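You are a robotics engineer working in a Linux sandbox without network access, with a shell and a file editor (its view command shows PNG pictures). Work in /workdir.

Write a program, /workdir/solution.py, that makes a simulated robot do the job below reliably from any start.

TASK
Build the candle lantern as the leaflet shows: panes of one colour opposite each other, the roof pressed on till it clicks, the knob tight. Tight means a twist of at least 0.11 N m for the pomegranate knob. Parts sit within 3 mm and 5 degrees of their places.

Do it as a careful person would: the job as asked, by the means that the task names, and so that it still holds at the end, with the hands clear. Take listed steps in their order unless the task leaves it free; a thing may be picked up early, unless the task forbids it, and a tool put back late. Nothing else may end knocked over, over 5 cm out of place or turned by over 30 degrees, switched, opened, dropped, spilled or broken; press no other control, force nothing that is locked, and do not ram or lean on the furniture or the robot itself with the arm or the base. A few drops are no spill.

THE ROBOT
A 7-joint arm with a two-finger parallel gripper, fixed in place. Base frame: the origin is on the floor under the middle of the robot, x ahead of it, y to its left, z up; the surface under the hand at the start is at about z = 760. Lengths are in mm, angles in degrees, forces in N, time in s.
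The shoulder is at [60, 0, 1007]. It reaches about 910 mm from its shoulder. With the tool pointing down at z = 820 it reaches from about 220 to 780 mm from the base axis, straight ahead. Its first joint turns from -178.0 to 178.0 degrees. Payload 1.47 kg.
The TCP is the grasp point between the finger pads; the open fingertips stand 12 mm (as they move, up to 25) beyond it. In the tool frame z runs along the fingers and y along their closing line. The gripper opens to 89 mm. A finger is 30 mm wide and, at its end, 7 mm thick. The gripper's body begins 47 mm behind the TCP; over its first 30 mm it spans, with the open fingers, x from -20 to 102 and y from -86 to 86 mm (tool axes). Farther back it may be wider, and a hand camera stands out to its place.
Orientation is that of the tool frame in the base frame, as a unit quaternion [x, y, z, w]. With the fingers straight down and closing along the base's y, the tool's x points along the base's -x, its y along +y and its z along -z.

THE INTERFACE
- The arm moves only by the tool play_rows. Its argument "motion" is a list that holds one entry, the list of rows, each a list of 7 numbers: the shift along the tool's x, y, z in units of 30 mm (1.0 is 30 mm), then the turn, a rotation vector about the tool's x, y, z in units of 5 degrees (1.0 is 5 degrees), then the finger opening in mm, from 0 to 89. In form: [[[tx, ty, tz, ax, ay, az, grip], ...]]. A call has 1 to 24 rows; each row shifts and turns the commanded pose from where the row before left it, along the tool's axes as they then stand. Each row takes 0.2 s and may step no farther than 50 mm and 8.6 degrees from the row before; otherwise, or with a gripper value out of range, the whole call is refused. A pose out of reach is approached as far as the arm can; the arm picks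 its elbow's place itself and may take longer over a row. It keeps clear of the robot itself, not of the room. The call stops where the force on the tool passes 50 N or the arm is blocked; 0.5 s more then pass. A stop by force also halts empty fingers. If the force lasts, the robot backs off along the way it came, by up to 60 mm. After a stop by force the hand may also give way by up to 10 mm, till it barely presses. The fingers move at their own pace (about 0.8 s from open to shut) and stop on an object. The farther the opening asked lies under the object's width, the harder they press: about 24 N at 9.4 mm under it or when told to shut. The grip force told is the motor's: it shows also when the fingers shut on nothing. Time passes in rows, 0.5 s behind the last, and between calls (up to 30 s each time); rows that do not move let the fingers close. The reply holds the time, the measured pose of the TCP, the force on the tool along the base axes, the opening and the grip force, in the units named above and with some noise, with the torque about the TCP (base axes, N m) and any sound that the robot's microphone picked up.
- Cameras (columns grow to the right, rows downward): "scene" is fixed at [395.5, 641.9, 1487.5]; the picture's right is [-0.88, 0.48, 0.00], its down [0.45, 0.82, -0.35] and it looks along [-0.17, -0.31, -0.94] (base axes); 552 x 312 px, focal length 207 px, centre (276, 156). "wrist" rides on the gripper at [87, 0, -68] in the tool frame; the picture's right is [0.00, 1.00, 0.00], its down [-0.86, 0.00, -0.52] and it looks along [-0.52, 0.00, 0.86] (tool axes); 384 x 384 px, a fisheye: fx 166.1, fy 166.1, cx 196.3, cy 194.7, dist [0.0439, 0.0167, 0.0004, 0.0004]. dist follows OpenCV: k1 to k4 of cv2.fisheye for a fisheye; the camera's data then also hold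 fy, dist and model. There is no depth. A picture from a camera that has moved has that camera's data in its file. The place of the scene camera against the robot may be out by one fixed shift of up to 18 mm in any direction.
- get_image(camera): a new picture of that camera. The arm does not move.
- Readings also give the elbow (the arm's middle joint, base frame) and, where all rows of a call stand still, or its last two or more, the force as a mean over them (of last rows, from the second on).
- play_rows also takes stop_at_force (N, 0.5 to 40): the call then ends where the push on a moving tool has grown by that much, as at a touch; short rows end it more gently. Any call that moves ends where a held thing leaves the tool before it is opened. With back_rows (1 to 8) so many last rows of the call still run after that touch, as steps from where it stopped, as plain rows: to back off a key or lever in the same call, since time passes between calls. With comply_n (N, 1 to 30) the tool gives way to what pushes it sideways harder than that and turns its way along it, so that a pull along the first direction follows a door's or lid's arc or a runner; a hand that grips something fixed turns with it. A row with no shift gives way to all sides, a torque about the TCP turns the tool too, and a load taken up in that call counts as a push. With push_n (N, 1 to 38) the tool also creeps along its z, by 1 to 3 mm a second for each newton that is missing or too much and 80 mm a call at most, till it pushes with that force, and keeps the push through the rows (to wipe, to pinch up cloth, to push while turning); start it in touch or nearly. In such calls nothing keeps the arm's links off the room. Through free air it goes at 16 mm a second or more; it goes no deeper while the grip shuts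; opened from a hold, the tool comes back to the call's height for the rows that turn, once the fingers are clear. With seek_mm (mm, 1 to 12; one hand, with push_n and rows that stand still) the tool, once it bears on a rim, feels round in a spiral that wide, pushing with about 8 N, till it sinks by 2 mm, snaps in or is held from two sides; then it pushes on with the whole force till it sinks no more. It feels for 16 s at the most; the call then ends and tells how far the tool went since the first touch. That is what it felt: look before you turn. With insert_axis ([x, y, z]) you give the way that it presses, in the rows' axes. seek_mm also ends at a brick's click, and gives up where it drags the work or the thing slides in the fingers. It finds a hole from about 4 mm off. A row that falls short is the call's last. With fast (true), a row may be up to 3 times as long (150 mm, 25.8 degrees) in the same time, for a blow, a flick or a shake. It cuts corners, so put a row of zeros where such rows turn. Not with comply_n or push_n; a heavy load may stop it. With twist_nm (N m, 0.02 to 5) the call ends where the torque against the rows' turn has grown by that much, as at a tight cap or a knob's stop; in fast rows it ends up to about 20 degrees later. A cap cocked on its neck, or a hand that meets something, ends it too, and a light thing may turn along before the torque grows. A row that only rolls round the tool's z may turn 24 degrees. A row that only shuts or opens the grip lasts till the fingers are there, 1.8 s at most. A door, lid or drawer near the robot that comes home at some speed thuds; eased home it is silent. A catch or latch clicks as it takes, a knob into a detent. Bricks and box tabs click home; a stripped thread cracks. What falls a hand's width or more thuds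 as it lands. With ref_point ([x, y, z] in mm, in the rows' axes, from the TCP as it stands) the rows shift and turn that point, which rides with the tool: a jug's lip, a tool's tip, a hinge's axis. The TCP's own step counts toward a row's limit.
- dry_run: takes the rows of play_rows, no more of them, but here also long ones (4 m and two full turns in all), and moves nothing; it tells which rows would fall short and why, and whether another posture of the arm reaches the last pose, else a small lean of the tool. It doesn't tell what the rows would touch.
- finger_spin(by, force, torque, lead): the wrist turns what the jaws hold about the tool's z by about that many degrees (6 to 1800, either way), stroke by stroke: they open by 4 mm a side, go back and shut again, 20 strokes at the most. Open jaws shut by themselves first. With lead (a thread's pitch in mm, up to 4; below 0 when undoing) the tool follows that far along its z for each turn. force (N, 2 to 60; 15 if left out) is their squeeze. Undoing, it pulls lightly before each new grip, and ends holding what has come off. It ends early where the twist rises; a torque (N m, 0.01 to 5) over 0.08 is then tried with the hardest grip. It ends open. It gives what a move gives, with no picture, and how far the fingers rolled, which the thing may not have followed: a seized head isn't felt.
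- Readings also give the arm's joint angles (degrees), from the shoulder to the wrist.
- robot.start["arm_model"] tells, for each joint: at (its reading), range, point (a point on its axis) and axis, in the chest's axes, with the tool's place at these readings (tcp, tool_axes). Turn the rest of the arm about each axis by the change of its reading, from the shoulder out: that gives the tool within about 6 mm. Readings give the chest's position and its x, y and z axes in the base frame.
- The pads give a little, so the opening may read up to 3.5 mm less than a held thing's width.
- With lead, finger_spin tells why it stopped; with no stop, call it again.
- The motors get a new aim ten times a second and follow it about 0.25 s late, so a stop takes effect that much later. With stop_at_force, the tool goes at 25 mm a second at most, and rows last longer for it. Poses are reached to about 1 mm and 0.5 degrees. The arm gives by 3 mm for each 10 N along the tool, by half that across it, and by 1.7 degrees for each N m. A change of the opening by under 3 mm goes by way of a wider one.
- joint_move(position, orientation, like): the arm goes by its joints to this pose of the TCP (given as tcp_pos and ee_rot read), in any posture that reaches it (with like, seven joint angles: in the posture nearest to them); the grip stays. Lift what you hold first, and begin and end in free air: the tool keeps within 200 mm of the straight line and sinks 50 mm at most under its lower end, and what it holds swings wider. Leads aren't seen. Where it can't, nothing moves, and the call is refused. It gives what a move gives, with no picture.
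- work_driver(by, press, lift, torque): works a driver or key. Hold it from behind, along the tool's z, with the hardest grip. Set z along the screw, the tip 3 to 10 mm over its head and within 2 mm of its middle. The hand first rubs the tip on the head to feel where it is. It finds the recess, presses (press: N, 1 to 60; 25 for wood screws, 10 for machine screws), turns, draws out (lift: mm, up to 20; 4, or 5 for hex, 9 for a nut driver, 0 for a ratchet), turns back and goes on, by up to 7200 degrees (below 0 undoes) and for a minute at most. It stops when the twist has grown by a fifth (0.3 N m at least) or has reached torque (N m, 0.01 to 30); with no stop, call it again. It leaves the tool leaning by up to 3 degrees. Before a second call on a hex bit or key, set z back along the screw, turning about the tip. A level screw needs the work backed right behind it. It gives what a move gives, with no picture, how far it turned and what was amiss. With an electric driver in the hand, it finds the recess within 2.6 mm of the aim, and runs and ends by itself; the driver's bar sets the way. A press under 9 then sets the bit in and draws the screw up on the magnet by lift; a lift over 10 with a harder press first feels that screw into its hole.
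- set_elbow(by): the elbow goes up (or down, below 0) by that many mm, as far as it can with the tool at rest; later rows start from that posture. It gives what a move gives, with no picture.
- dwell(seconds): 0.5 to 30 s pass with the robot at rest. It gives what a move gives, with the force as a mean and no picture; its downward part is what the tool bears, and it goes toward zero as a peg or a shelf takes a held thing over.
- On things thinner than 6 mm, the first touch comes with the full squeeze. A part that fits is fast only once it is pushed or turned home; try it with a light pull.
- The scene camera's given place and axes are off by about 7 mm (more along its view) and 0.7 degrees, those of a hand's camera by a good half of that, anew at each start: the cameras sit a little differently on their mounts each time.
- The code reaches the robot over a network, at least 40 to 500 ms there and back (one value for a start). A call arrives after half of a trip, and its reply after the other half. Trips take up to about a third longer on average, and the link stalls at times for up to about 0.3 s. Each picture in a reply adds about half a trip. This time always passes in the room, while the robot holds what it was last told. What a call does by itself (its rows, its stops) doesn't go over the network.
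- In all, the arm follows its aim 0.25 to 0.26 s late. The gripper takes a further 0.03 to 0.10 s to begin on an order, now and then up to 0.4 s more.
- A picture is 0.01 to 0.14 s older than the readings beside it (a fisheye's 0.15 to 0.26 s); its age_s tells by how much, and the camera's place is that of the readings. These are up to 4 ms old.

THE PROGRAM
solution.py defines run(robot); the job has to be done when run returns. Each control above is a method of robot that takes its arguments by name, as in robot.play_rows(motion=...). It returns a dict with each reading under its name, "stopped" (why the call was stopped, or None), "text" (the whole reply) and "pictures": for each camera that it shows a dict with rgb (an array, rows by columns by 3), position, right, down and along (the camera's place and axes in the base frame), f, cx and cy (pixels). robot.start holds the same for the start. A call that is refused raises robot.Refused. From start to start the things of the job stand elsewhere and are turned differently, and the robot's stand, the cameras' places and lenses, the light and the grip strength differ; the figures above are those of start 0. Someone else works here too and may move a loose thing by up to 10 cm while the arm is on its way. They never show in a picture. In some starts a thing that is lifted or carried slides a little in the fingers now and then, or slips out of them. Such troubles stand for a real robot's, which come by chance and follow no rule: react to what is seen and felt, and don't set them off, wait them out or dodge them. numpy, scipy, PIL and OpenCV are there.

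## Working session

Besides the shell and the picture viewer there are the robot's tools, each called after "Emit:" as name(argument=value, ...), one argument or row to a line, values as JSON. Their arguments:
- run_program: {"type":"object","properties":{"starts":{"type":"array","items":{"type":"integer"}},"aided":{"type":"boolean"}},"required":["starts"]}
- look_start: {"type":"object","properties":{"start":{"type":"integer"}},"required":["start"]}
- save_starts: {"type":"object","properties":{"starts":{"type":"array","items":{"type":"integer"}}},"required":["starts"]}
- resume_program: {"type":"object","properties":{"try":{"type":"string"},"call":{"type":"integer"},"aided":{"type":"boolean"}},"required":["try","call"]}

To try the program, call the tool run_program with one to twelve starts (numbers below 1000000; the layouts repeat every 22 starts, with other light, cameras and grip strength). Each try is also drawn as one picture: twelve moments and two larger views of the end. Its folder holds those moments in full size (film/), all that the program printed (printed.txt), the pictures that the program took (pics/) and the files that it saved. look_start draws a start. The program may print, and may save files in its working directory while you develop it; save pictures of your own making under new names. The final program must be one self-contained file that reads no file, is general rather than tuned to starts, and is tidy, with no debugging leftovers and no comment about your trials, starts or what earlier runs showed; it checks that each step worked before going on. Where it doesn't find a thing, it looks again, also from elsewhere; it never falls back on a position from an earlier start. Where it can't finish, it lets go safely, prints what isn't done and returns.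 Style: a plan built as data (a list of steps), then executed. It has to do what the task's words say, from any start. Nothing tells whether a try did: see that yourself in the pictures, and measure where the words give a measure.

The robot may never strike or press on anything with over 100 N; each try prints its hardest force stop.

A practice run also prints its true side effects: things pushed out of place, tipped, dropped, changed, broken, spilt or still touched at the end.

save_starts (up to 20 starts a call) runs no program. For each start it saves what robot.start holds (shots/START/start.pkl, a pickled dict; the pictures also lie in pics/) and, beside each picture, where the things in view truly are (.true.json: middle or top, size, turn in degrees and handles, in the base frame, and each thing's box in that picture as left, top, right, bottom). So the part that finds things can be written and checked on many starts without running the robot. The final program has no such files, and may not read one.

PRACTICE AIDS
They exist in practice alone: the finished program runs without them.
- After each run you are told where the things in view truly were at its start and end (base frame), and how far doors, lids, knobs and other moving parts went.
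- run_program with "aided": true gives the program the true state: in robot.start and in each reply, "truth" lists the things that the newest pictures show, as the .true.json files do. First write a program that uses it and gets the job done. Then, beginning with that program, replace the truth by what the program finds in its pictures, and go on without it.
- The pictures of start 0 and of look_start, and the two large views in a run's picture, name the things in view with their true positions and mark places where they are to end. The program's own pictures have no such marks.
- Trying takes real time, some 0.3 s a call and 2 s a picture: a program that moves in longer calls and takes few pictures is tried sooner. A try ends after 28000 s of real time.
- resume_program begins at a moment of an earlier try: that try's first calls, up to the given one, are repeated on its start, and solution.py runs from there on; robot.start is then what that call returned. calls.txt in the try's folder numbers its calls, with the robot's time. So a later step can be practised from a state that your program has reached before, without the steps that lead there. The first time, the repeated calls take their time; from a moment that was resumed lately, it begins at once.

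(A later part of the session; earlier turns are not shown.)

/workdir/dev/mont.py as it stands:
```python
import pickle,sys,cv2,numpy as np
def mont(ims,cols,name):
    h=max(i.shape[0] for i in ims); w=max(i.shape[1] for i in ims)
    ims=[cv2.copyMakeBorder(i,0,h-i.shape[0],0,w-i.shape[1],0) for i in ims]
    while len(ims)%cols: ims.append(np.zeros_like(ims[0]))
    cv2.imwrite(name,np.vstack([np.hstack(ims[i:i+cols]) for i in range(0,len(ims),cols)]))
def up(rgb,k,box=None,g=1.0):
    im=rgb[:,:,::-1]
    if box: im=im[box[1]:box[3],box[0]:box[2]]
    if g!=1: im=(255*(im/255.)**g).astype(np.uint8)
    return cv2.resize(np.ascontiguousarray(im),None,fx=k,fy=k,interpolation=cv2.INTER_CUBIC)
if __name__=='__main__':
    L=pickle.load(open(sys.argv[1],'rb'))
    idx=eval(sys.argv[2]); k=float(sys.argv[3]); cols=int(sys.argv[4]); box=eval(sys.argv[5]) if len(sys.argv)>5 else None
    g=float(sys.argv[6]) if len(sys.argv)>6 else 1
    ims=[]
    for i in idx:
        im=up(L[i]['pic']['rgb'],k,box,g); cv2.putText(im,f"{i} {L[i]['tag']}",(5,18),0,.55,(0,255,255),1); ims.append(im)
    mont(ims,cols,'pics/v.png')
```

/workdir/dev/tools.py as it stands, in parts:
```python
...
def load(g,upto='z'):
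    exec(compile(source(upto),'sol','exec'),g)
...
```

```bash
cd /workdir; cat dev/src/b_vision.py; cat dev/tools.py; cat dev/t1.py
```

```text
# ------------------------------------------------------------------ vision

def ramp(value, low, high):
    return np.clip((value - low) / (high - low), 0, 1)


def camera_pose(data):
    u, _, v = np.linalg.svd(np.array([data["right"], data["down"], data["along"]], float).T)
    pose = shift(*data["position"])
    pose[:3, :3] = u @ v
    return pose


class Camera:
    """The wrist's fisheye: its lens, its told mount and the correction of that mount."""

    def __init__(self, data, tool):
        self.focal = np.array([data["f"], data["fy"]], float)
        self.centre = np.array([data["cx"], data["cy"]], float)
        self.distortion = np.array(data["dist"], float)
        self.mount = inverse(tool) @ camera_pose(data)
        self.correction = np.eye(4)
        rows, columns = data["rgb"].shape[:2]
        pixels = np.dstack(np.meshgrid(np.arange(columns), np.arange(rows))).astype(float)
        self.pixel_rays = self.rays(pixels).astype(np.float32)
        self.rim = np.linalg.norm(pixels - self.centre, axis=2) > 0.5 * columns

    def _stretch(self, angle):
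        return 1 + np.polyval([*self.distortion[::-1], 0], angle ** 2)

    def pixels(self, points):
        off = np.hypot(points[..., 0], points[..., 1]) + 1e-9
        angle = np.arctan2(off, points[..., 2])
        return points[..., :2] * (angle * self._stretch(angle) / off)[..., None] * self.focal + self.centre

    def rays(self, pixels):
        flat = (pixels - self.centre) / self.focal
        off = np.linalg.norm(flat, axis=-1, keepdims=True) + 1e-9
        angle = off
        for _ in range(12):
            angle = off / self._stretch(angle)
        return np.concatenate([flat * np.sin(angle) / off, np.cos(angle)], axis=-1)

    def blind(self, opening):
        """The pixels that show the hand itself, or nothing."""
        eye = self.mount @ self.correction
        slowness = 1 / (self.pixel_rays[::2, ::2] @ eye[:3, :3].T + 1e-9)
        hidden = np.zeros(slowness.shape[:2], bool)
        for ranges in hand_boxes(opening) + WRIST_BOXES[:2]:
            low, high = ((np.array(ranges).T - place(eye))[:, None, None] * slowness)
            enter, leave = np.minimum(low, high).max(2), np.maximum(low, high).min(2)
            hidden |= (enter < leave) & (enter > 0)
        hidden = cv2.resize(hidden.astype(np.uint8), self.rim.shape[::-1], interpolation=cv2.INTER_NEAREST)
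        return cv2.dilate(hidden | self.rim, np.ones((5, 5), np.uint8)) > 0


class Picture:
    """A wrist picture. For each colour, `match` tells how surely a pixel has it,
    and `signal` is a channel that falls off at the outline of a thing of that colour."""

    def __init__(self, camera, data, opening):
        self.camera = camera
        self.told = camera_pose(data)
        self.tool = self.told @ inverse(camera.mount)
        self.open = (~camera.blind(opening)).astype(np.float32)
        r, g, b = np.moveaxis(data["rgb"].astype(np.float32), 2, 0)
        total = r + g + b
        magenta, yellow, warm = (r - 2 * g + b), (g - b), (r - b)
        usual = np.percentile(total[self.open > 0], 65)
        scale = total + 0.1 * usual
        colour = np.maximum(np.maximum(r, g), b) - np.minimum(np.minimum(r, g), b)
        self.signal = {"dark": -total / 3, "red": magenta, "green": -magenta, "brass": yellow, "blue": -warm}
        self.match = {
            "dark": ramp(total / usual, 0.78, 0.58) * ramp(colour / usual, 0.1, 0.06),
            "red": ramp(magenta / scale, 0.08, 0.18) * ramp((r - g) / scale, 0.05, 0.1),
            "green": ramp(-magenta / scale, 0.04, 0.12) * ramp((g - r) / scale, 0, 0.04),
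            "brass": ramp(yellow / scale, 0.06, 0.13) * ramp((r - g) / scale, -0.02, 0.01),
            "wood": ramp(warm / scale, 0.04, 0.12) * ramp(magenta / scale, 0.16, 0.08),
            "blue": ramp(-warm / scale, 0.0, 0.035) * ramp(total / usual, 0.5, 0.65)}

    @property
    def pose(self):
        return self.told @ self.camera.correction

    def pixels(self, points):
        pose = self.pose
        return self.camera.pixels((points - place(pose)) @ pose[:3, :3])

    def rays(self, pixels):
        return self.camera.rays(pixels) @ self.pose[:3, :3].T

    def sample(self, image, pixels):
        return map_coordinates(image, [pixels[..., 1], pixels[..., 0]], order=1)

    def overlap(self, thing):
        """How well the colours within and around a thing's silhouette agree with it
        (1 at best), and the weight that this judgement deserves."""
        shape = thing.shape
        pixels = self.pixels(thing.points)
        low = np.clip(pixels.min(0) - 4, 0, None).astype(int)
        high = np.minimum(pixels.max(0) + 5, self.open.shape[::-1]).astype(int)
        if (high - low < 3).any():
            return 0.0, 0.0
        window = np.s_[low[1]:high[1], low[0]:high[0]]
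        labels = np.zeros(self.open[window].shape, np.uint8)
        corners = ((pixels - low) * 16).astype(np.int32)
        distances = np.linalg.norm(apply(thing.pose, shape.centres) - place(self.told), axis=1)
        for i in np.argsort(-distances):
            hull = cv2.convexHull(corners[shape.starts[i]:shape.starts[i + 1]])
            cv2.fillConvexPoly(labels, hull, 1 + shape.colours.index(shape.colours[i]), shift=4)
        seen = self.open[window]
        agreement, weight = 0.0, 1e-6
        for colour in set(shape.colours) - {None}:
            inside = (labels == 1 + shape.colours.index(colour)) * seen
            area = inside.sum()
            if area > 0:
                agreement += (inside * self.match[colour][window]).sum() / np.sqrt(area)
                weight += np.sqrt(area)
        halo = (cv2.dilate(labels, np.ones((5, 5), np.uint8)) > 0) * (labels == 0) * seen
        spill = (halo * self.match[shape.colour][window]).sum() / (halo.sum() + 1)
        return agreement / weight - 0.5 * spill, weight

    def outline(self, thing, others=()):
        """Points along the visible outline of a thing: their colours, their places in
        the thing's frame, their pixels and their outward directions in the picture."""
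        eye = place(self.pose)
        ahead = (thing.middle - eye) / np.linalg.norm(thing.middle - eye)
        across = np.cross(ahead, self.pose[:3, 1])
        across /= np.linalg.norm(across)
        axes = np.array([across, np.cross(ahead, across), ahead]).T
        hulls = []
        for owner in (thing, *others):
            for colour, solid in zip(owner.shape.colours, owner.shape.solids):
                local = (apply(owner.pose, solid) - eye) @ axes
                if local[:, 2].min() > 5:
                    flat = local[:, :2] / local[:, 2:]
                    order = cv2.convexHull(flat.astype(np.float32), returnPoints=False)[:, 0]
                    hulls.append((owner, colour, solid[order], flat[order], np.linalg.norm(local.mean(0))))
        pieces = []
        for owner, colour, corners, flat, distance in hulls:
            if owner is not thing or colour not in self.signal:
                continue
            closed = np.vstack([corners, corners[:1]])
            steps = np.linalg.norm(np.diff(self.pixels(apply(thing.pose, closed)), axis=0), axis=1)
            run = np.r_[0, np.cumsum(steps)]
            marks = np.arange(1.0, run[-1], 2.0)
            points, beside = (np.array([np.interp(m, run, c) for c in closed.T]).T for m in (marks, marks + 0.05))
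            pixels = self.pixels(apply(thing.pose, points))
            along = self.pixels(apply(thing.pose, beside)) - pixels
            outward = along[:, ::-1] * (1, -1) / (np.linalg.norm(along, axis=1, keepdims=True) + 1e-12)
            outward *= np.sign(np.sum((pixels - pixels.mean(0)) * outward))
            probes = pixels + outward * np.array([-1.5, 0.4, 1.7, 3.0])[:, None, None]
            keep = (self.sample(self.open, probes) > 0.99).all(0)
            rays = self.rays(probes[1:]) @ axes
            rays = rays[..., None, :2] / rays[..., None, 2:]
            for _, other_colour, _, other, other_distance in hulls:
                if other is not flat and (other_colour == colour or other_distance < distance):
                    edge, to = np.roll(other, -1, 0) - other, rays - other
                    keep &= ~(edge[:, 0] * to[..., 1] >= edge[:, 1] * to[..., 0]).all(2).any(0)
            pieces.append((colour, points[keep], pixels[keep], outward[keep]))
        return pieces

    def edges(self, thing, reach, others=()):
        """Looks up to `reach` pixels to either side of a thing's outline for its true edge.
        Returns the outline's points and outward directions, the edge's pixels and where one was found."""
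        results = [(np.zeros((0, 3)), np.zeros((0, 2)), np.zeros((0, 2)), np.zeros(0, bool))]
        offsets = np.arange(-reach - 1.5, reach + 1.51, 0.25)
        for colour, points, pixels, outward in self.outline(thing, others):
            profile = self.sample(self.signal[colour], pixels[:, None] + outward[:, None] * offsets[:, None])
            fall = -4 * gaussian_filter1d(profile, 2.5, axis=1, order=1, mode="nearest")
            before, here, after = fall[:, 4:-6], fall[:, 5:-5], fall[:, 6:-4]
            merit = here * (here >= before) * (here > after) * np.exp(-0.5 * (offsets[5:-5] / (reach + 0.5)) ** 2)
            best = np.arange(len(points)), merit.argmax(1)
            curve = np.minimum(before[best] - 2 * here[best] + after[best], -1e-6)
            offset = offsets[5:-5][best[1]] + np.clip(0.125 * (before[best] - after[best]) / curve, -0.25, 0.25)
            results.append((points, outward, pixels + outward * offset[:, None], (merit[best] > 0) & (here[best] > 5)))
        return [np.concatenate(column) for column in zip(*results)]


def likeness(thing, pictures):
    scores, weights = np.array([p.overlap(thing) for p in pictures]).T
    return scores @ weights / (weights.sum() + 3)


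def nudged(thing, step, axes):
    """The thing shifted along and turned about these axes, round its middle."""
    return thing.moved(shift(*axes @ step[:3]) @ turned_about(thing.middle, axes @ step[3:]))


def climb(thing, pictures, steps, rounds=3):
    """Moves a thing in ever finer steps for as long as its likeness grows."""
    best = likeness(thing, pictures)
    moves = [sign * row for row in np.diag(np.array(steps, float)) if row.any() for sign in (1, -1)]
    for scale in 0.5 ** np.arange(rounds):
        for _ in range(6):
            before = best
            for move in moves:
                trial = nudged(thing, scale * move, np.eye(3))
                score = likeness(trial, pictures)
                if score > best + 1e-3:
                    thing, best = trial, score
            if best == before:
                break
    return best, thing


def colour_spots(pictures, colour, height, radius, around, within, count):
    """The places near a point where most of a level disc at this height shows the colour."""
    cell = max(3.0, radius / 6)
    ticks = np.arange(-within - radius, within + radius, cell)
    x, y = np.meshgrid(around[0] + ticks, around[1] + ticks)
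    grid = np.dstack([x, y, np.full(x.shape, height)])
    size = 2 * int(radius / cell) + 1
    disc = cv2.getStructuringElement(cv2.MORPH_ELLIPSE, (size, size)).astype(np.float32)
    votes, weights = 0.0, 0.02
    for picture in pictures:
        pixels, eye = picture.pixels(grid), place(picture.pose)
        weight = picture.sample(picture.open, pixels) * ((eye[2] - height) / np.linalg.norm(grid - eye, axis=2)) ** 4
        votes, weights = votes + weight * picture.sample(picture.match[colour], pixels), weights + weight
    share = cv2.filter2D(votes / weights, -1, disc / disc.sum())
    share = cv2.GaussianBlur(share, (0, 0), 1.5) * (np.hypot(x - around[0], y - around[1]) < within)
    peaks = np.argwhere((share == maximum_filter(share, size // 2 + 2)) & (share > 0.2))
    return [grid[i, j] for i, j in sorted(peaks, key=lambda ij: -share[tuple(ij)])[:count]]


def fit(thing, pictures, spread, axes=np.eye(3), others=(), mount_spread=None, reaches=(5, 3, 2, 1.5)):
    """Lays a thing's outline onto the edges in the pictures. `spread` tells how far it may be off,
    along and about the axes; with `mount_spread` the camera's mount is corrected as well.
    Returns the thing and, for each picture, the share of its outline that lies on an edge."""
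    camera = pictures[0].camera
    stiffness = 1 / (np.r_[spread, np.zeros(6) if mount_spread is None else mount_spread, 0.3] + 1e-5) ** 2
    gone = np.zeros(13)
    for reach in reaches:
        found = [p.edges(thing, reach, others) for p in pictures]
        for _ in range(3):
            rows, misses = [], []
            for picture, (points, outward, pixels, seen) in zip(pictures, found):
                points, eye = apply(thing.pose, points), picture.pose
                model = picture.pixels(points)
                slope = np.array([((picture.pixels(points + d) - model) * outward).sum(1) / 0.01
                                  for d in 0.01 * np.eye(3)]).T
                rows.append(np.hstack([
                    slope @ axes, np.radians(np.cross(points - thing.middle, slope)) @ axes,
                    -slope @ eye[:3, :3], -np.radians(np.cross(points - place(eye), slope)) @ eye[:3, :3],
                    np.ones((len(points), 1))]))
                misses.append(np.where(seen, ((model - pixels) * outward).sum(1) + gone[12], 1e3))
            jacobian, miss = np.vstack(rows), np.concatenate(misses)
            weighted = jacobian.T * (1 + (4 * miss / reach) ** 2) ** -2 / 0.5 ** 2
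            step = -np.linalg.solve(weighted @ jacobian + np.diag(stiffness), weighted @ miss + stiffness * gone)
            gone += step
            thing = nudged(thing, step[:6], axes)
            if mount_spread is not None:
                camera.correction = camera.correction @ shift(*step[6:9]) @ turn(*step[9:12])
    return thing, np.array([np.sum(abs(m) < 0.8) / (len(m) + 3) for m in misses])
import sys,pickle,glob,time,numpy as np,cv2
sys.path.insert(0,'/workdir/dev')
from mont import mont,up
np.set_printoptions(precision=2, suppress=True, linewidth=170)
def source(upto='z'):
    return ''.join(open(f).read() for f in sorted(glob.glob('/workdir/dev/src/*.py')) if f.split('/')[-1][0]<=upto)
def load(g,upto='z'):
    exec(compile(source(upto),'sol','exec'),g)
def overlay(pic,rgb,things,k=3,pad=14,g=.7,others=(),size=None,text=None):
    uv=np.vstack([pic.pixels(t.points) for t in things])
    x0,y0=np.clip(uv.min(0)-pad,0,370).astype(int); x1,y1=np.clip(uv.max(0)+pad,12,383).astype(int)
    if size: k=size/max(x1-x0,y1-y0)
    im=cv2.resize((255*(rgb[y0:y1,x0:x1,::-1]/255.)**g).astype(np.uint8),None,fx=k,fy=k,interpolation=cv2.INTER_CUBIC)
    for t in things:
        for c,P,u,n in pic.outline(t,others):
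            for p in u: cv2.circle(im,tuple(np.round(((p-[x0,y0]+.5)*k-.5)*16).astype(int)),14,(255,255,0),-1,cv2.LINE_AA,4)
    if text: cv2.putText(im,text,(3,14),0,.45,(0,255,255),1)
    return im
from tools import *; load(globals(),'b')
d=pickle.load(open('shots/0/start.pkl','rb'))
ms=[]
for s in range(40):
    d=pickle.load(open(f'shots/{s}/start.pkl','rb')); T=shift(*d['tcp_pos']); T[:3,:3]=Rotation.from_quat(d['ee_rot']).as_matrix()
    m=inverse(T)@camera_pose(d['pictures']['wrist']); ms.append(np.r_[place(m),rotation_vector(m)])
print(np.mean(ms,0),np.std(ms,0))
cam=Camera(d['pictures']['wrist'],T)
ims=[]
for s,i in ((101,2),(102,1),(105,1),(104,9)):
    L=pickle.load(open(f'runs/013_start{s}/d.pkl','rb')); e=L[i]; t=time.time(); p=Picture(cam,e['pic'],e['w']); print(time.time()-t)
    M=p.match; a=np.zeros((384,384,3))
    for c,col in dict(dark=(255,255,255),red=(0,0,255),green=(0,255,0),brass=(0,255,255),blue=(255,80,0),wood=(0,40,70)).items(): a+=M[c][...,None]*col
    a=np.clip(a,0,255)*(.3+.7*p.open[...,None]); ims.append(a.astype(np.uint8))
mont(ims,4,'pics/v.png')
```

```bash
cd /workdir; cat dev/xlib.py; cat dev/mont.py; cat solution.py
```

```text
import pickle, time
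import numpy as np, cv2
from scipy.spatial.transform import Rotation as Rot
np.set_printoptions(precision=2, suppress=True, linewidth=160)
R0=np.diag([-1.,1.,-1.])
def rz(a): return Rot.from_euler('z',a,degrees=True).as_matrix()
def ry(a): return Rot.from_euler('y',a,degrees=True).as_matrix()
def rx(a): return Rot.from_euler('x',a,degrees=True).as_matrix()
def down(psi,tilt=0): return rz(psi)@R0@ry(tilt)
def wrap(a,p=360): return (a+p/2)%p-p/2
def azim(p): return np.degrees(np.arctan2(p[1],p[0]-60))
def best_psi(p,psi,period):
    return azim(p)+180+wrap(psi-azim(p)-180,period)
KNOWN={'stopped','text','time_s','tcp_pos','ee_rot','force','wrist_torque','gripper_width','grip_force','joint angles','elbow',"joints allow a turn about the tool's z of",'chest position','chest axes','truth','pictures','mean force'}
class Arm:
    contact=False
    def __init__(s,robot):
        s.r=robot; s.T={}; s.note(robot.start); s.grip=float(min(89,robot.start['gripper_width'])); s.log=[]; s.cp,s.cR=s.p.copy(),s.R.copy()
    def truth(s,d):
        t=d.get('truth') or []
        t=t['things'] if isinstance(t,dict) else t
        pn=[x for x in t if x['name'].endswith('glass pane')]
        if len(pn)==4: s.panes=pn
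        for x in t: s.T[x['name']]=x
    def note(s,d):
        s.truth(d); s.d=d; s.p=np.array(d['tcp_pos'],float); s.R=Rot.from_quat(d['ee_rot']).as_matrix(); s.q=np.array(d['joint angles']); return d
    def psi(s): return np.degrees(np.arctan2(-s.R[0,1],s.R[1,1]))
    def rows(s,poses,grip):
        p,R=s.cp,s.cR; out=[]
        for p2,R2 in poses:
            out.append([*map(float,R.T@(p2-p)/30),*map(float,Rot.from_matrix(R.T@R2).as_rotvec(degrees=True)/5),float(grip)])
            p,R=p2,R2
        return out
    def play(s,rows,**k):
        d=s.note(s.r.play_rows(motion=[rows],**k))
        for r in rows:
            s.cp=s.cp+s.cR@np.array(r[:3])*30; s.cR=s.cR@Rot.from_rotvec(np.array(r[3:6])*5,degrees=True).as_matrix()
        s.grip=rows[-1][6]
        if d['stopped'] or 'push_n' in k or 'comply_n' in k or 'out of reach' in d['text']: s.sync()
        elif np.linalg.norm(d['force'])<3 and not s.contact:
            e=s.p-s.cp; al=.4 if np.linalg.norm(e)<2 else .8
            s.cp=s.cp+al*e; s.cR=Rot.from_rotvec(.4*Rot.from_matrix(s.R@s.cR.T).as_rotvec()).as_matrix()@s.cR
        if set(d)-KNOWN: print('   EXTRA',{x:d[x] for x in set(d)-KNOWN},s.p,d['force'])
        return d
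    def sync(s): s.cp,s.cR=s.p.copy(),s.R.copy()
    def still(s,n,grip=None,**k): return s.play([[0,0,0,0,0,0,s.grip if grip is None else grip]]*n,**k)
    def say(s,tag):
        d=s.d; ex=[l for l in d['text'].split('\n') if l.split(':')[0] not in('time_s','tcp_pos','ee_rot','force','wrist_torque','gripper_width','grip_force','joint angles','elbow','chest position','chest axes',"joints allow a turn about the tool's z of")]
        print(f"{tag}: t{d['time_s']} p{s.p} F{d['force']} M{d['wrist_torque']} w{d['gripper_width']} g{d['grip_force']}",' | '.join(ex).replace('the force on the tool changed by as much as was asked; the commanded pose now lies on the row\'s line, as far along as the tool got','FORCE'))
    def go(s,p,R=None,grip=None,step=40,deg=8,**k):
        p=np.array(p,float)
        if R is None: R=s.cR
        if grip is not None: s.grip=grip
        psi0=np.degrees(np.arctan2(-s.cR[0,1],s.cR[1,1])); psi1=np.degrees(np.arctan2(-R[0,1],R[1,1]))
        dj1=wrap(azim(p)-azim(s.p))
        d=wrap(psi1-psi0)
        d=min((d,d+360,d-360),key=lambda x:abs(s.q[6]+dj1-x)) if abs(s.q[6]+dj1-d)>178 else d
        T0=rz(-psi0)@s.cR; T1=rz(-psi1)@R; rv=Rot.from_matrix(T0.T@T1).as_rotvec()
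        n=int(max(1,np.ceil(np.linalg.norm(p-s.cp)/step),np.ceil((abs(d)+np.degrees(np.linalg.norm(rv)))/deg)))
        p0=s.cp.copy()
        poses=[(p0+(p-p0)*i/n, rz(psi0+d*i/n)@T0@Rot.from_rotvec(rv*i/n).as_matrix()) for i in range(1,n+1)]
        for i in range(0,n,24):
            r=s.play(s.rows(poses[i:i+24],s.grip),**k)
            if r['stopped'] or 'out of reach' in r['text']: s.say('stopped'); break
        return r
    def shot(s,tag,cam='wrist'):
        d=s.r.get_image(camera=cam); pic=d['pictures'][cam]; s.truth(d)
        s.log.append(dict(tag=tag,p=s.p,R=s.R,pic=pic,w=s.d['gripper_width'],truth=d.get('truth')))
        return pic
    def save(s,name): pickle.dump(s.log,open(name,'wb'))
    def cam_at(s,c,R): return s.go(np.array(c,float)-R@[87,0,-68],R)
    def at(s,n): return np.array(s.T[n]['centre'],float)

def settle(a,p,R,tol=.45):
    for i in range(6):
        a.go(p,R)
        if np.linalg.norm((np.array(p)-a.p)[:2])<tol: break
    a.say(f'settled {i}')
import pickle,sys,cv2,numpy as np
def mont(ims,cols,name):
    h=max(i.shape[0] for i in ims); w=max(i.shape[1] for i in ims)
    ims=[cv2.copyMakeBorder(i,0,h-i.shape[0],0,w-i.shape[1],0) for i in ims]
    while len(ims)%cols: ims.append(np.zeros_like(ims[0]))
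    cv2.imwrite(name,np.vstack([np.hstack(ims[i:i+cols]) for i in range(0,len(ims),cols)]))
def up(rgb,k,box=None,g=1.0):
    im=rgb[:,:,::-1]
    if box: im=im[box[1]:box[3],box[0]:box[2]]
    if g!=1: im=(255*(im/255.)**g).astype(np.uint8)
    return cv2.resize(np.ascontiguousarray(im),None,fx=k,fy=k,interpolation=cv2.INTER_CUBIC)
if __name__=='__main__':
    L=pickle.load(open(sys.argv[1],'rb'))
    idx=eval(sys.argv[2]); k=float(sys.argv[3]); cols=int(sys.argv[4]); box=eval(sys.argv[5]) if len(sys.argv)>5 else None
    g=float(sys.argv[6]) if len(sys.argv)>6 else 1
    ims=[]
    for i in idx:
        im=up(L[i]['pic']['rgb'],k,box,g); cv2.putText(im,f"{i} {L[i]['tag']}",(5,18),0,.55,(0,255,255),1); ims.append(im)
    mont(ims,cols,'pics/v.png')
import pickle, time
import numpy as np, cv2
from scipy.spatial.transform import Rotation as Rot
np.set_printoptions(precision=2, suppress=True, linewidth=160)
R0=np.diag([-1.,1.,-1.])
def rz(a): return Rot.from_euler('z',a,degrees=True).as_matrix()
def ry(a): return Rot.from_euler('y',a,degrees=True).as_matrix()
def rx(a): return Rot.from_euler('x',a,degrees=True).as_matrix()
def down(psi,tilt=0): return rz(psi)@R0@ry(tilt)
def wrap(a,p=360): return (a+p/2)%p-p/2
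def azim(p): return np.degrees(np.arctan2(p[1],p[0]-60))
def best_psi(p,psi,period):
    return azim(p)+180+wrap(psi-azim(p)-180,period)
KNOWN={'stopped','text','time_s','tcp_pos','ee_rot','force','wrist_torque','gripper_width','grip_force','joint angles','elbow',"joints allow a turn about the tool's z of",'chest position','chest axes','truth','pictures','mean force'}
class Arm:
    contact=False
    def __init__(s,robot):
        s.r=robot; s.T={}; s.note(robot.start); s.grip=float(min(89,robot.start['gripper_width'])); s.log=[]; s.cp,s.cR=s.p.copy(),s.R.copy()
    def truth(s,d):
        t=d.get('truth') or []
        t=t['things'] if isinstance(t,dict) else t
        pn=[x for x in t if x['name'].endswith('glass pane')]
        if len(pn)==4: s.panes=pn
        for x in t: s.T[x['name']]=x
    def note(s,d):
        s.truth(d); s.d=d; s.p=np.array(d['tcp_pos'],float); s.R=Rot.from_quat(d['ee_rot']).as_matrix(); s.q=np.array(d['joint angles']); return d
    def psi(s): return np.degrees(np.arctan2(-s.R[0,1],s.R[1,1]))
    def rows(s,poses,grip):
        p,R=s.cp,s.cR; out=[]
        for p2,R2 in poses:
            out.append([*map(float,R.T@(p2-p)/30),*map(float,Rot.from_matrix(R.T@R2).as_rotvec(degrees=True)/5),float(grip)])
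            p,R=p2,R2
        return out
    def play(s,rows,**k):
        d=s.note(s.r.play_rows(motion=[rows],**k))
        for r in rows:
            s.cp=s.cp+s.cR@np.array(r[:3])*30; s.cR=s.cR@Rot.from_rotvec(np.array(r[3:6])*5,degrees=True).as_matrix()
        s.grip=rows[-1][6]
        if d['stopped'] or 'push_n' in k or 'comply_n' in k or 'out of reach' in d['text']: s.sync()
        elif np.linalg.norm(d['force'])<3 and not s.contact:
            e=s.p-s.cp; al=.4 if np.linalg.norm(e)<2 else .8
            s.cp=s.cp+al*e; s.cR=Rot.from_rotvec(.4*Rot.from_matrix(s.R@s.cR.T).as_rotvec()).as_matrix()@s.cR
        if 'heard' in d: print('   HEARD',d['heard'],d['time_s'])
        return d
    def sync(s): s.cp,s.cR=s.p.copy(),s.R.copy()
    def still(s,n,grip=None,**k): return s.play([[0,0,0,0,0,0,s.grip if grip is None else grip]]*n,**k)
    def say(s,tag):
        d=s.d; ex=[l for l in d['text'].split('\n') if l.split(':')[0] not in('time_s','tcp_pos','ee_rot','force','wrist_torque','gripper_width','grip_force','joint angles','elbow','chest position','chest axes',"joints allow a turn about the tool's z of")]
        print(f"{tag}: t{d['time_s']} p{s.p} F{d['force']} M{d['wrist_torque']} w{d['gripper_width']} g{d['grip_force']}",' | '.join(ex).replace('the force on the tool changed by as much as was asked; the commanded pose now lies on the row\'s line, as far along as the tool got','FORCE'))
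    def go(s,p,R=None,grip=None,step=40,deg=8,**k):
        p=np.array(p,float)
        if R is None: R=s.cR
        if grip is not None: s.grip=grip
        psi0=np.degrees(np.arctan2(-s.cR[0,1],s.cR[1,1])); psi1=np.degrees(np.arctan2(-R[0,1],R[1,1]))
        dj1=wrap(azim(p)-azim(s.p))
        d=wrap(psi1-psi0)
        d=min((d,d+360,d-360),key=lambda x:abs(s.q[6]+dj1-x)) if abs(s.q[6]+dj1-d)>178 else d
        T0=rz(-psi0)@s.cR; T1=rz(-psi1)@R; rv=Rot.from_matrix(T0.T@T1).as_rotvec()
        n=int(max(1,np.ceil(np.linalg.norm(p-s.cp)/step),np.ceil((abs(d)+np.degrees(np.linalg.norm(rv)))/deg)))
        p0=s.cp.copy()
        poses=[(p0+(p-p0)*i/n, rz(psi0+d*i/n)@T0@Rot.from_rotvec(rv*i/n).as_matrix()) for i in range(1,n+1)]
        for i in range(0,n,24):
            r=s.play(s.rows(poses[i:i+24],s.grip),**k)
            if r['stopped'] or 'out of reach' in r['text']: print('stop',str(r['stopped'])[:40]) if 'stop_at_force' not in k else 0; break
        return r
    def shot(s,tag,cam='wrist'):
        d=s.r.get_image(camera=cam); pic=d['pictures'][cam]; s.truth(d)
        s.log.append(dict(tag=tag,p=s.p,R=s.R,pic=pic,w=s.d['gripper_width'],truth=d.get('truth')))
        return pic
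    def save(s,name): pickle.dump(s.log,open(name,'wb'))
    def cam_at(s,c,R): return s.go(np.array(c,float)-R@[87,0,-68],R)
    def at(s,n): return np.array(s.T[n]['centre'],float)

def settle(a,p,R,tol=.45):
    for i in range(6):
        a.go(p,R)
        if np.linalg.norm((np.array(p)-a.p)[:2])<tol: break
    pass
def run(robot):
    a=Arm(robot)
    try: work(a,robot)
    finally: a.save('d.pkl')
def stretch(p,R):
    z=R[:,2]; d=np.array(p)-246.8*z-[60,0,1007]; ax=d@z
    return np.hypot(ax,np.sqrt(d@d-ax*ax)-76)
def rel(a,name,tag,near=None):
    a.shot(tag); t=a.log[-1]['truth']; t=t['things'] if isinstance(t,dict) else t
    c=[x for x in t if x['name']==name]
    if not c: print(tag,'not seen',a.d['gripper_width']); return
    x=min(c,key=lambda x:np.linalg.norm(np.array(x['centre'])-a.p))
    print(f"{tag} t{a.d['time_s']}",np.round(a.R.T@(np.array(x['centre'])-a.p)),'tilt',x['tilt'],'w',a.d['gripper_width'])
def work(a,robot):
    azs=[-22,14,50,86]
    if abs(azim(a.p)-azs[0])>abs(azim(a.p)-azs[-1]): azs=azs[::-1]
    a.go(np.r_[a.p[:2],1100])
    for az in azs:
        R=down(az+180,20); a.cam_at(np.r_[(rz(az)@[490,0,0])[:2]+[60,0],1190],R); a.shot('survey')
    F=a.at('lantern frame'); y=best_psi(F,a.T['lantern frame']['yaw'],90)
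    a.go([F[0],F[1],1010],down(y)); a.shot('f')
    for dpsi,h,dx,tilt in ((-90,905,60,0),(0,930,0,20),(90,905,20,0)):
        R=down(y+dpsi); a.go(np.array([F[0],F[1],h])-R@[dx,0,0],down(y+dpsi,tilt)); a.shot('f')
    a.go(np.r_[a.cp[:2],960])
    P=np.mean([p['centre'] for p in a.panes[:2]],0); psi=best_psi(P,a.panes[0]['yaw'],180)
    for dp in (0,60):
        a.go([P[0],P[1],930],down(best_psi(P,psi+dp,180))); a.shot('panes')
    for n,g,dz in (('red glass pane',26,54),('lantern candle',60,22),('lantern roof',56,34),('pomegranate knob',50,15)):
        t=a.panes[0] if 'pane' in n else a.T[n]
        P=np.array(t['centre']); a.go(np.r_[a.cp[:2],1000]); a.go([P[0],P[1],980],down(best_psi(P,0,1)),grip=89); a.shot('high '+n)
        t=a.panes[0] if 'pane' in n else a.T[n]; P=np.array(t['centre'])
        psi=best_psi(P,t['yaw'],180 if 'pane' in n else 90 if 'roof' in n else 1)
        for dp in (70,0):
            a.go([P[0],P[1],905],down(psi+dp)); a.shot('hover '+n)
        F=a.at('lantern frame')
        if t['tilt']>10 or np.linalg.norm((P-F)[:2])<(150 if 'roof' in n else 125): continue
        a.still(1,g); a.go([P[0],P[1],P[2]+dz],step=6,stop_at_force=8)
        if a.d['stopped']: a.go([P[0],P[1],905]); continue
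        a.still(1,0); home=a.p.copy(); R=a.R.copy(); rel(a,n,n[-6:]+' grip')
        a.go([P[0],P[1],905],step=10); a.go([P[0],P[1],1010]); rel(a,n,n[-6:]+' lifted')
        a.go([F[0],F[1],1010],down(y)); rel(a,n,n[-6:]+' over')
        a.go([P[0],P[1],1010],R); settle(a,home+[0,0,25],R,.7); rel(a,n,n[-6:]+' back')
        a.go(home,step=4,stop_at_force=4); a.still(1,g); a.go([P[0],P[1],905])
```

```bash
cd /workdir; python3 - <<'E'
import sys; sys.path.insert(0,'dev')
from tools import *
ims=[]
for s,i in ((101,0),(101,1),(101,2),(101,3),(104,0),(104,1),(104,2),(104,3),(106,0),(106,1),(106,2),(106,3)):
    L=pickle.load(open(f'runs/013_start{s}/d.pkl','rb')); ims.append(up(L[i]['pic']['rgb'],1.2))
mont(ims,4,'pics/v.png')
print([e['tag'] for e in L]); print(L[1]['truth']); print({k:v for k,v in L[1]['pic'].items() if k!='rgb'})
E
```

```text
['survey', 'survey', 'survey', 'survey', 'f', 'f', 'f', 'f', 'panes', 'panes', 'high red glass pane', 'hover red glass pane', 'hover red glass pane', 's pane grip', 's pane lifted', 's pane over', 's pane back', 'high lantern candle', 'hover lantern candle', 'hover lantern candle', 'high lantern roof', 'hover lantern roof', 'hover lantern roof', 'n roof grip', 'n roof lifted', 'n roof over', 'n roof back', 'high pomegranate knob', 'hover pomegranate knob', 'hover pomegranate knob']
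[{'name': 'lantern frame', 'centre': [404.0, 437.0, 819.0], 'size': [125.0, 125.0, 119.0], 'yaw': -37.0, 'tilt': 0, 'foot_top_z': [760.0, 879.0]}, {'name': 'lantern candle', 'centre': [459.0, 300.0, 790.0], 'size': [40.0, 40.0, 52.0], 'yaw': 150.0, 'tilt': 17, 'foot_top_z': [759.0, 822.0]}, {'name': 'red glass pane', 'centre': [154.0, 528.0, 821.0], 'size': [84.0, 3.0, 104.0], 'yaw': -38.0, 'tilt': 0, 'foot_top_z': [769.0, 873.0]}, {'name': 'green glass pane', 'centre': [190.0, 574.0, 821.0], 'size': [84.0, 3.0, 104.0], 'yaw': -38.0, 'tilt': 0, 'foot_top_z': [769.0, 873.0]}, {'name': 'red glass pane', 'centre': [261.0, 666.0, 821.0], 'size': [84.0, 3.0, 104.0], 'yaw': -38.0, 'tilt': 0, 'foot_top_z': [769.0, 873.0]}, {'name': 'green glass pane', 'centre': [225.0, 620.0, 821.0], 'size': [84.0, 3.0, 104.0], 'yaw': -38.0, 'tilt': 0, 'foot_top_z': [769.0, 873.0]}, {'name': 'lantern roof', 'centre': [590.0, 74.0, 800.0], 'size': [120.0, 120.0, 66.0], 'yaw': 179.0, 'tilt': 5, 'foot_top_z': [759.0, 840.0]}, {'name': 'pomegranate knob', 'centre': [322.0, 345.0, 780.0], 'size': [30.0, 30.0, 40.0], 'yaw': 7.0, 'tilt': 0, 'foot_top_z': [760.0, 800.0]}, {'name': 'lantern roof board', 'centre': [542.0, 214.0, 764.0], 'size': [200.0, 260.0, 9.0], 'yaw': -42.0, 'tilt': 0, 'foot_top_z': [760.0, 769.0]}]
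{'position': array([ 531.1,  119.3, 1192.3]), 'right': array([ 0.25, -0.97,  0.  ]), 'down': array([-0.95, -0.24,  0.2 ]), 'along': array([-0.19, -0.05, -0.98]), 'f': 166.1, 'cx': 196.3, 'cy': 194.7, 'fy': 166.1, 'dist': array([0.04, 0.02, 0.  , 0.  ]), 'model': 'fisheye', 'age_s': 0.156}
```

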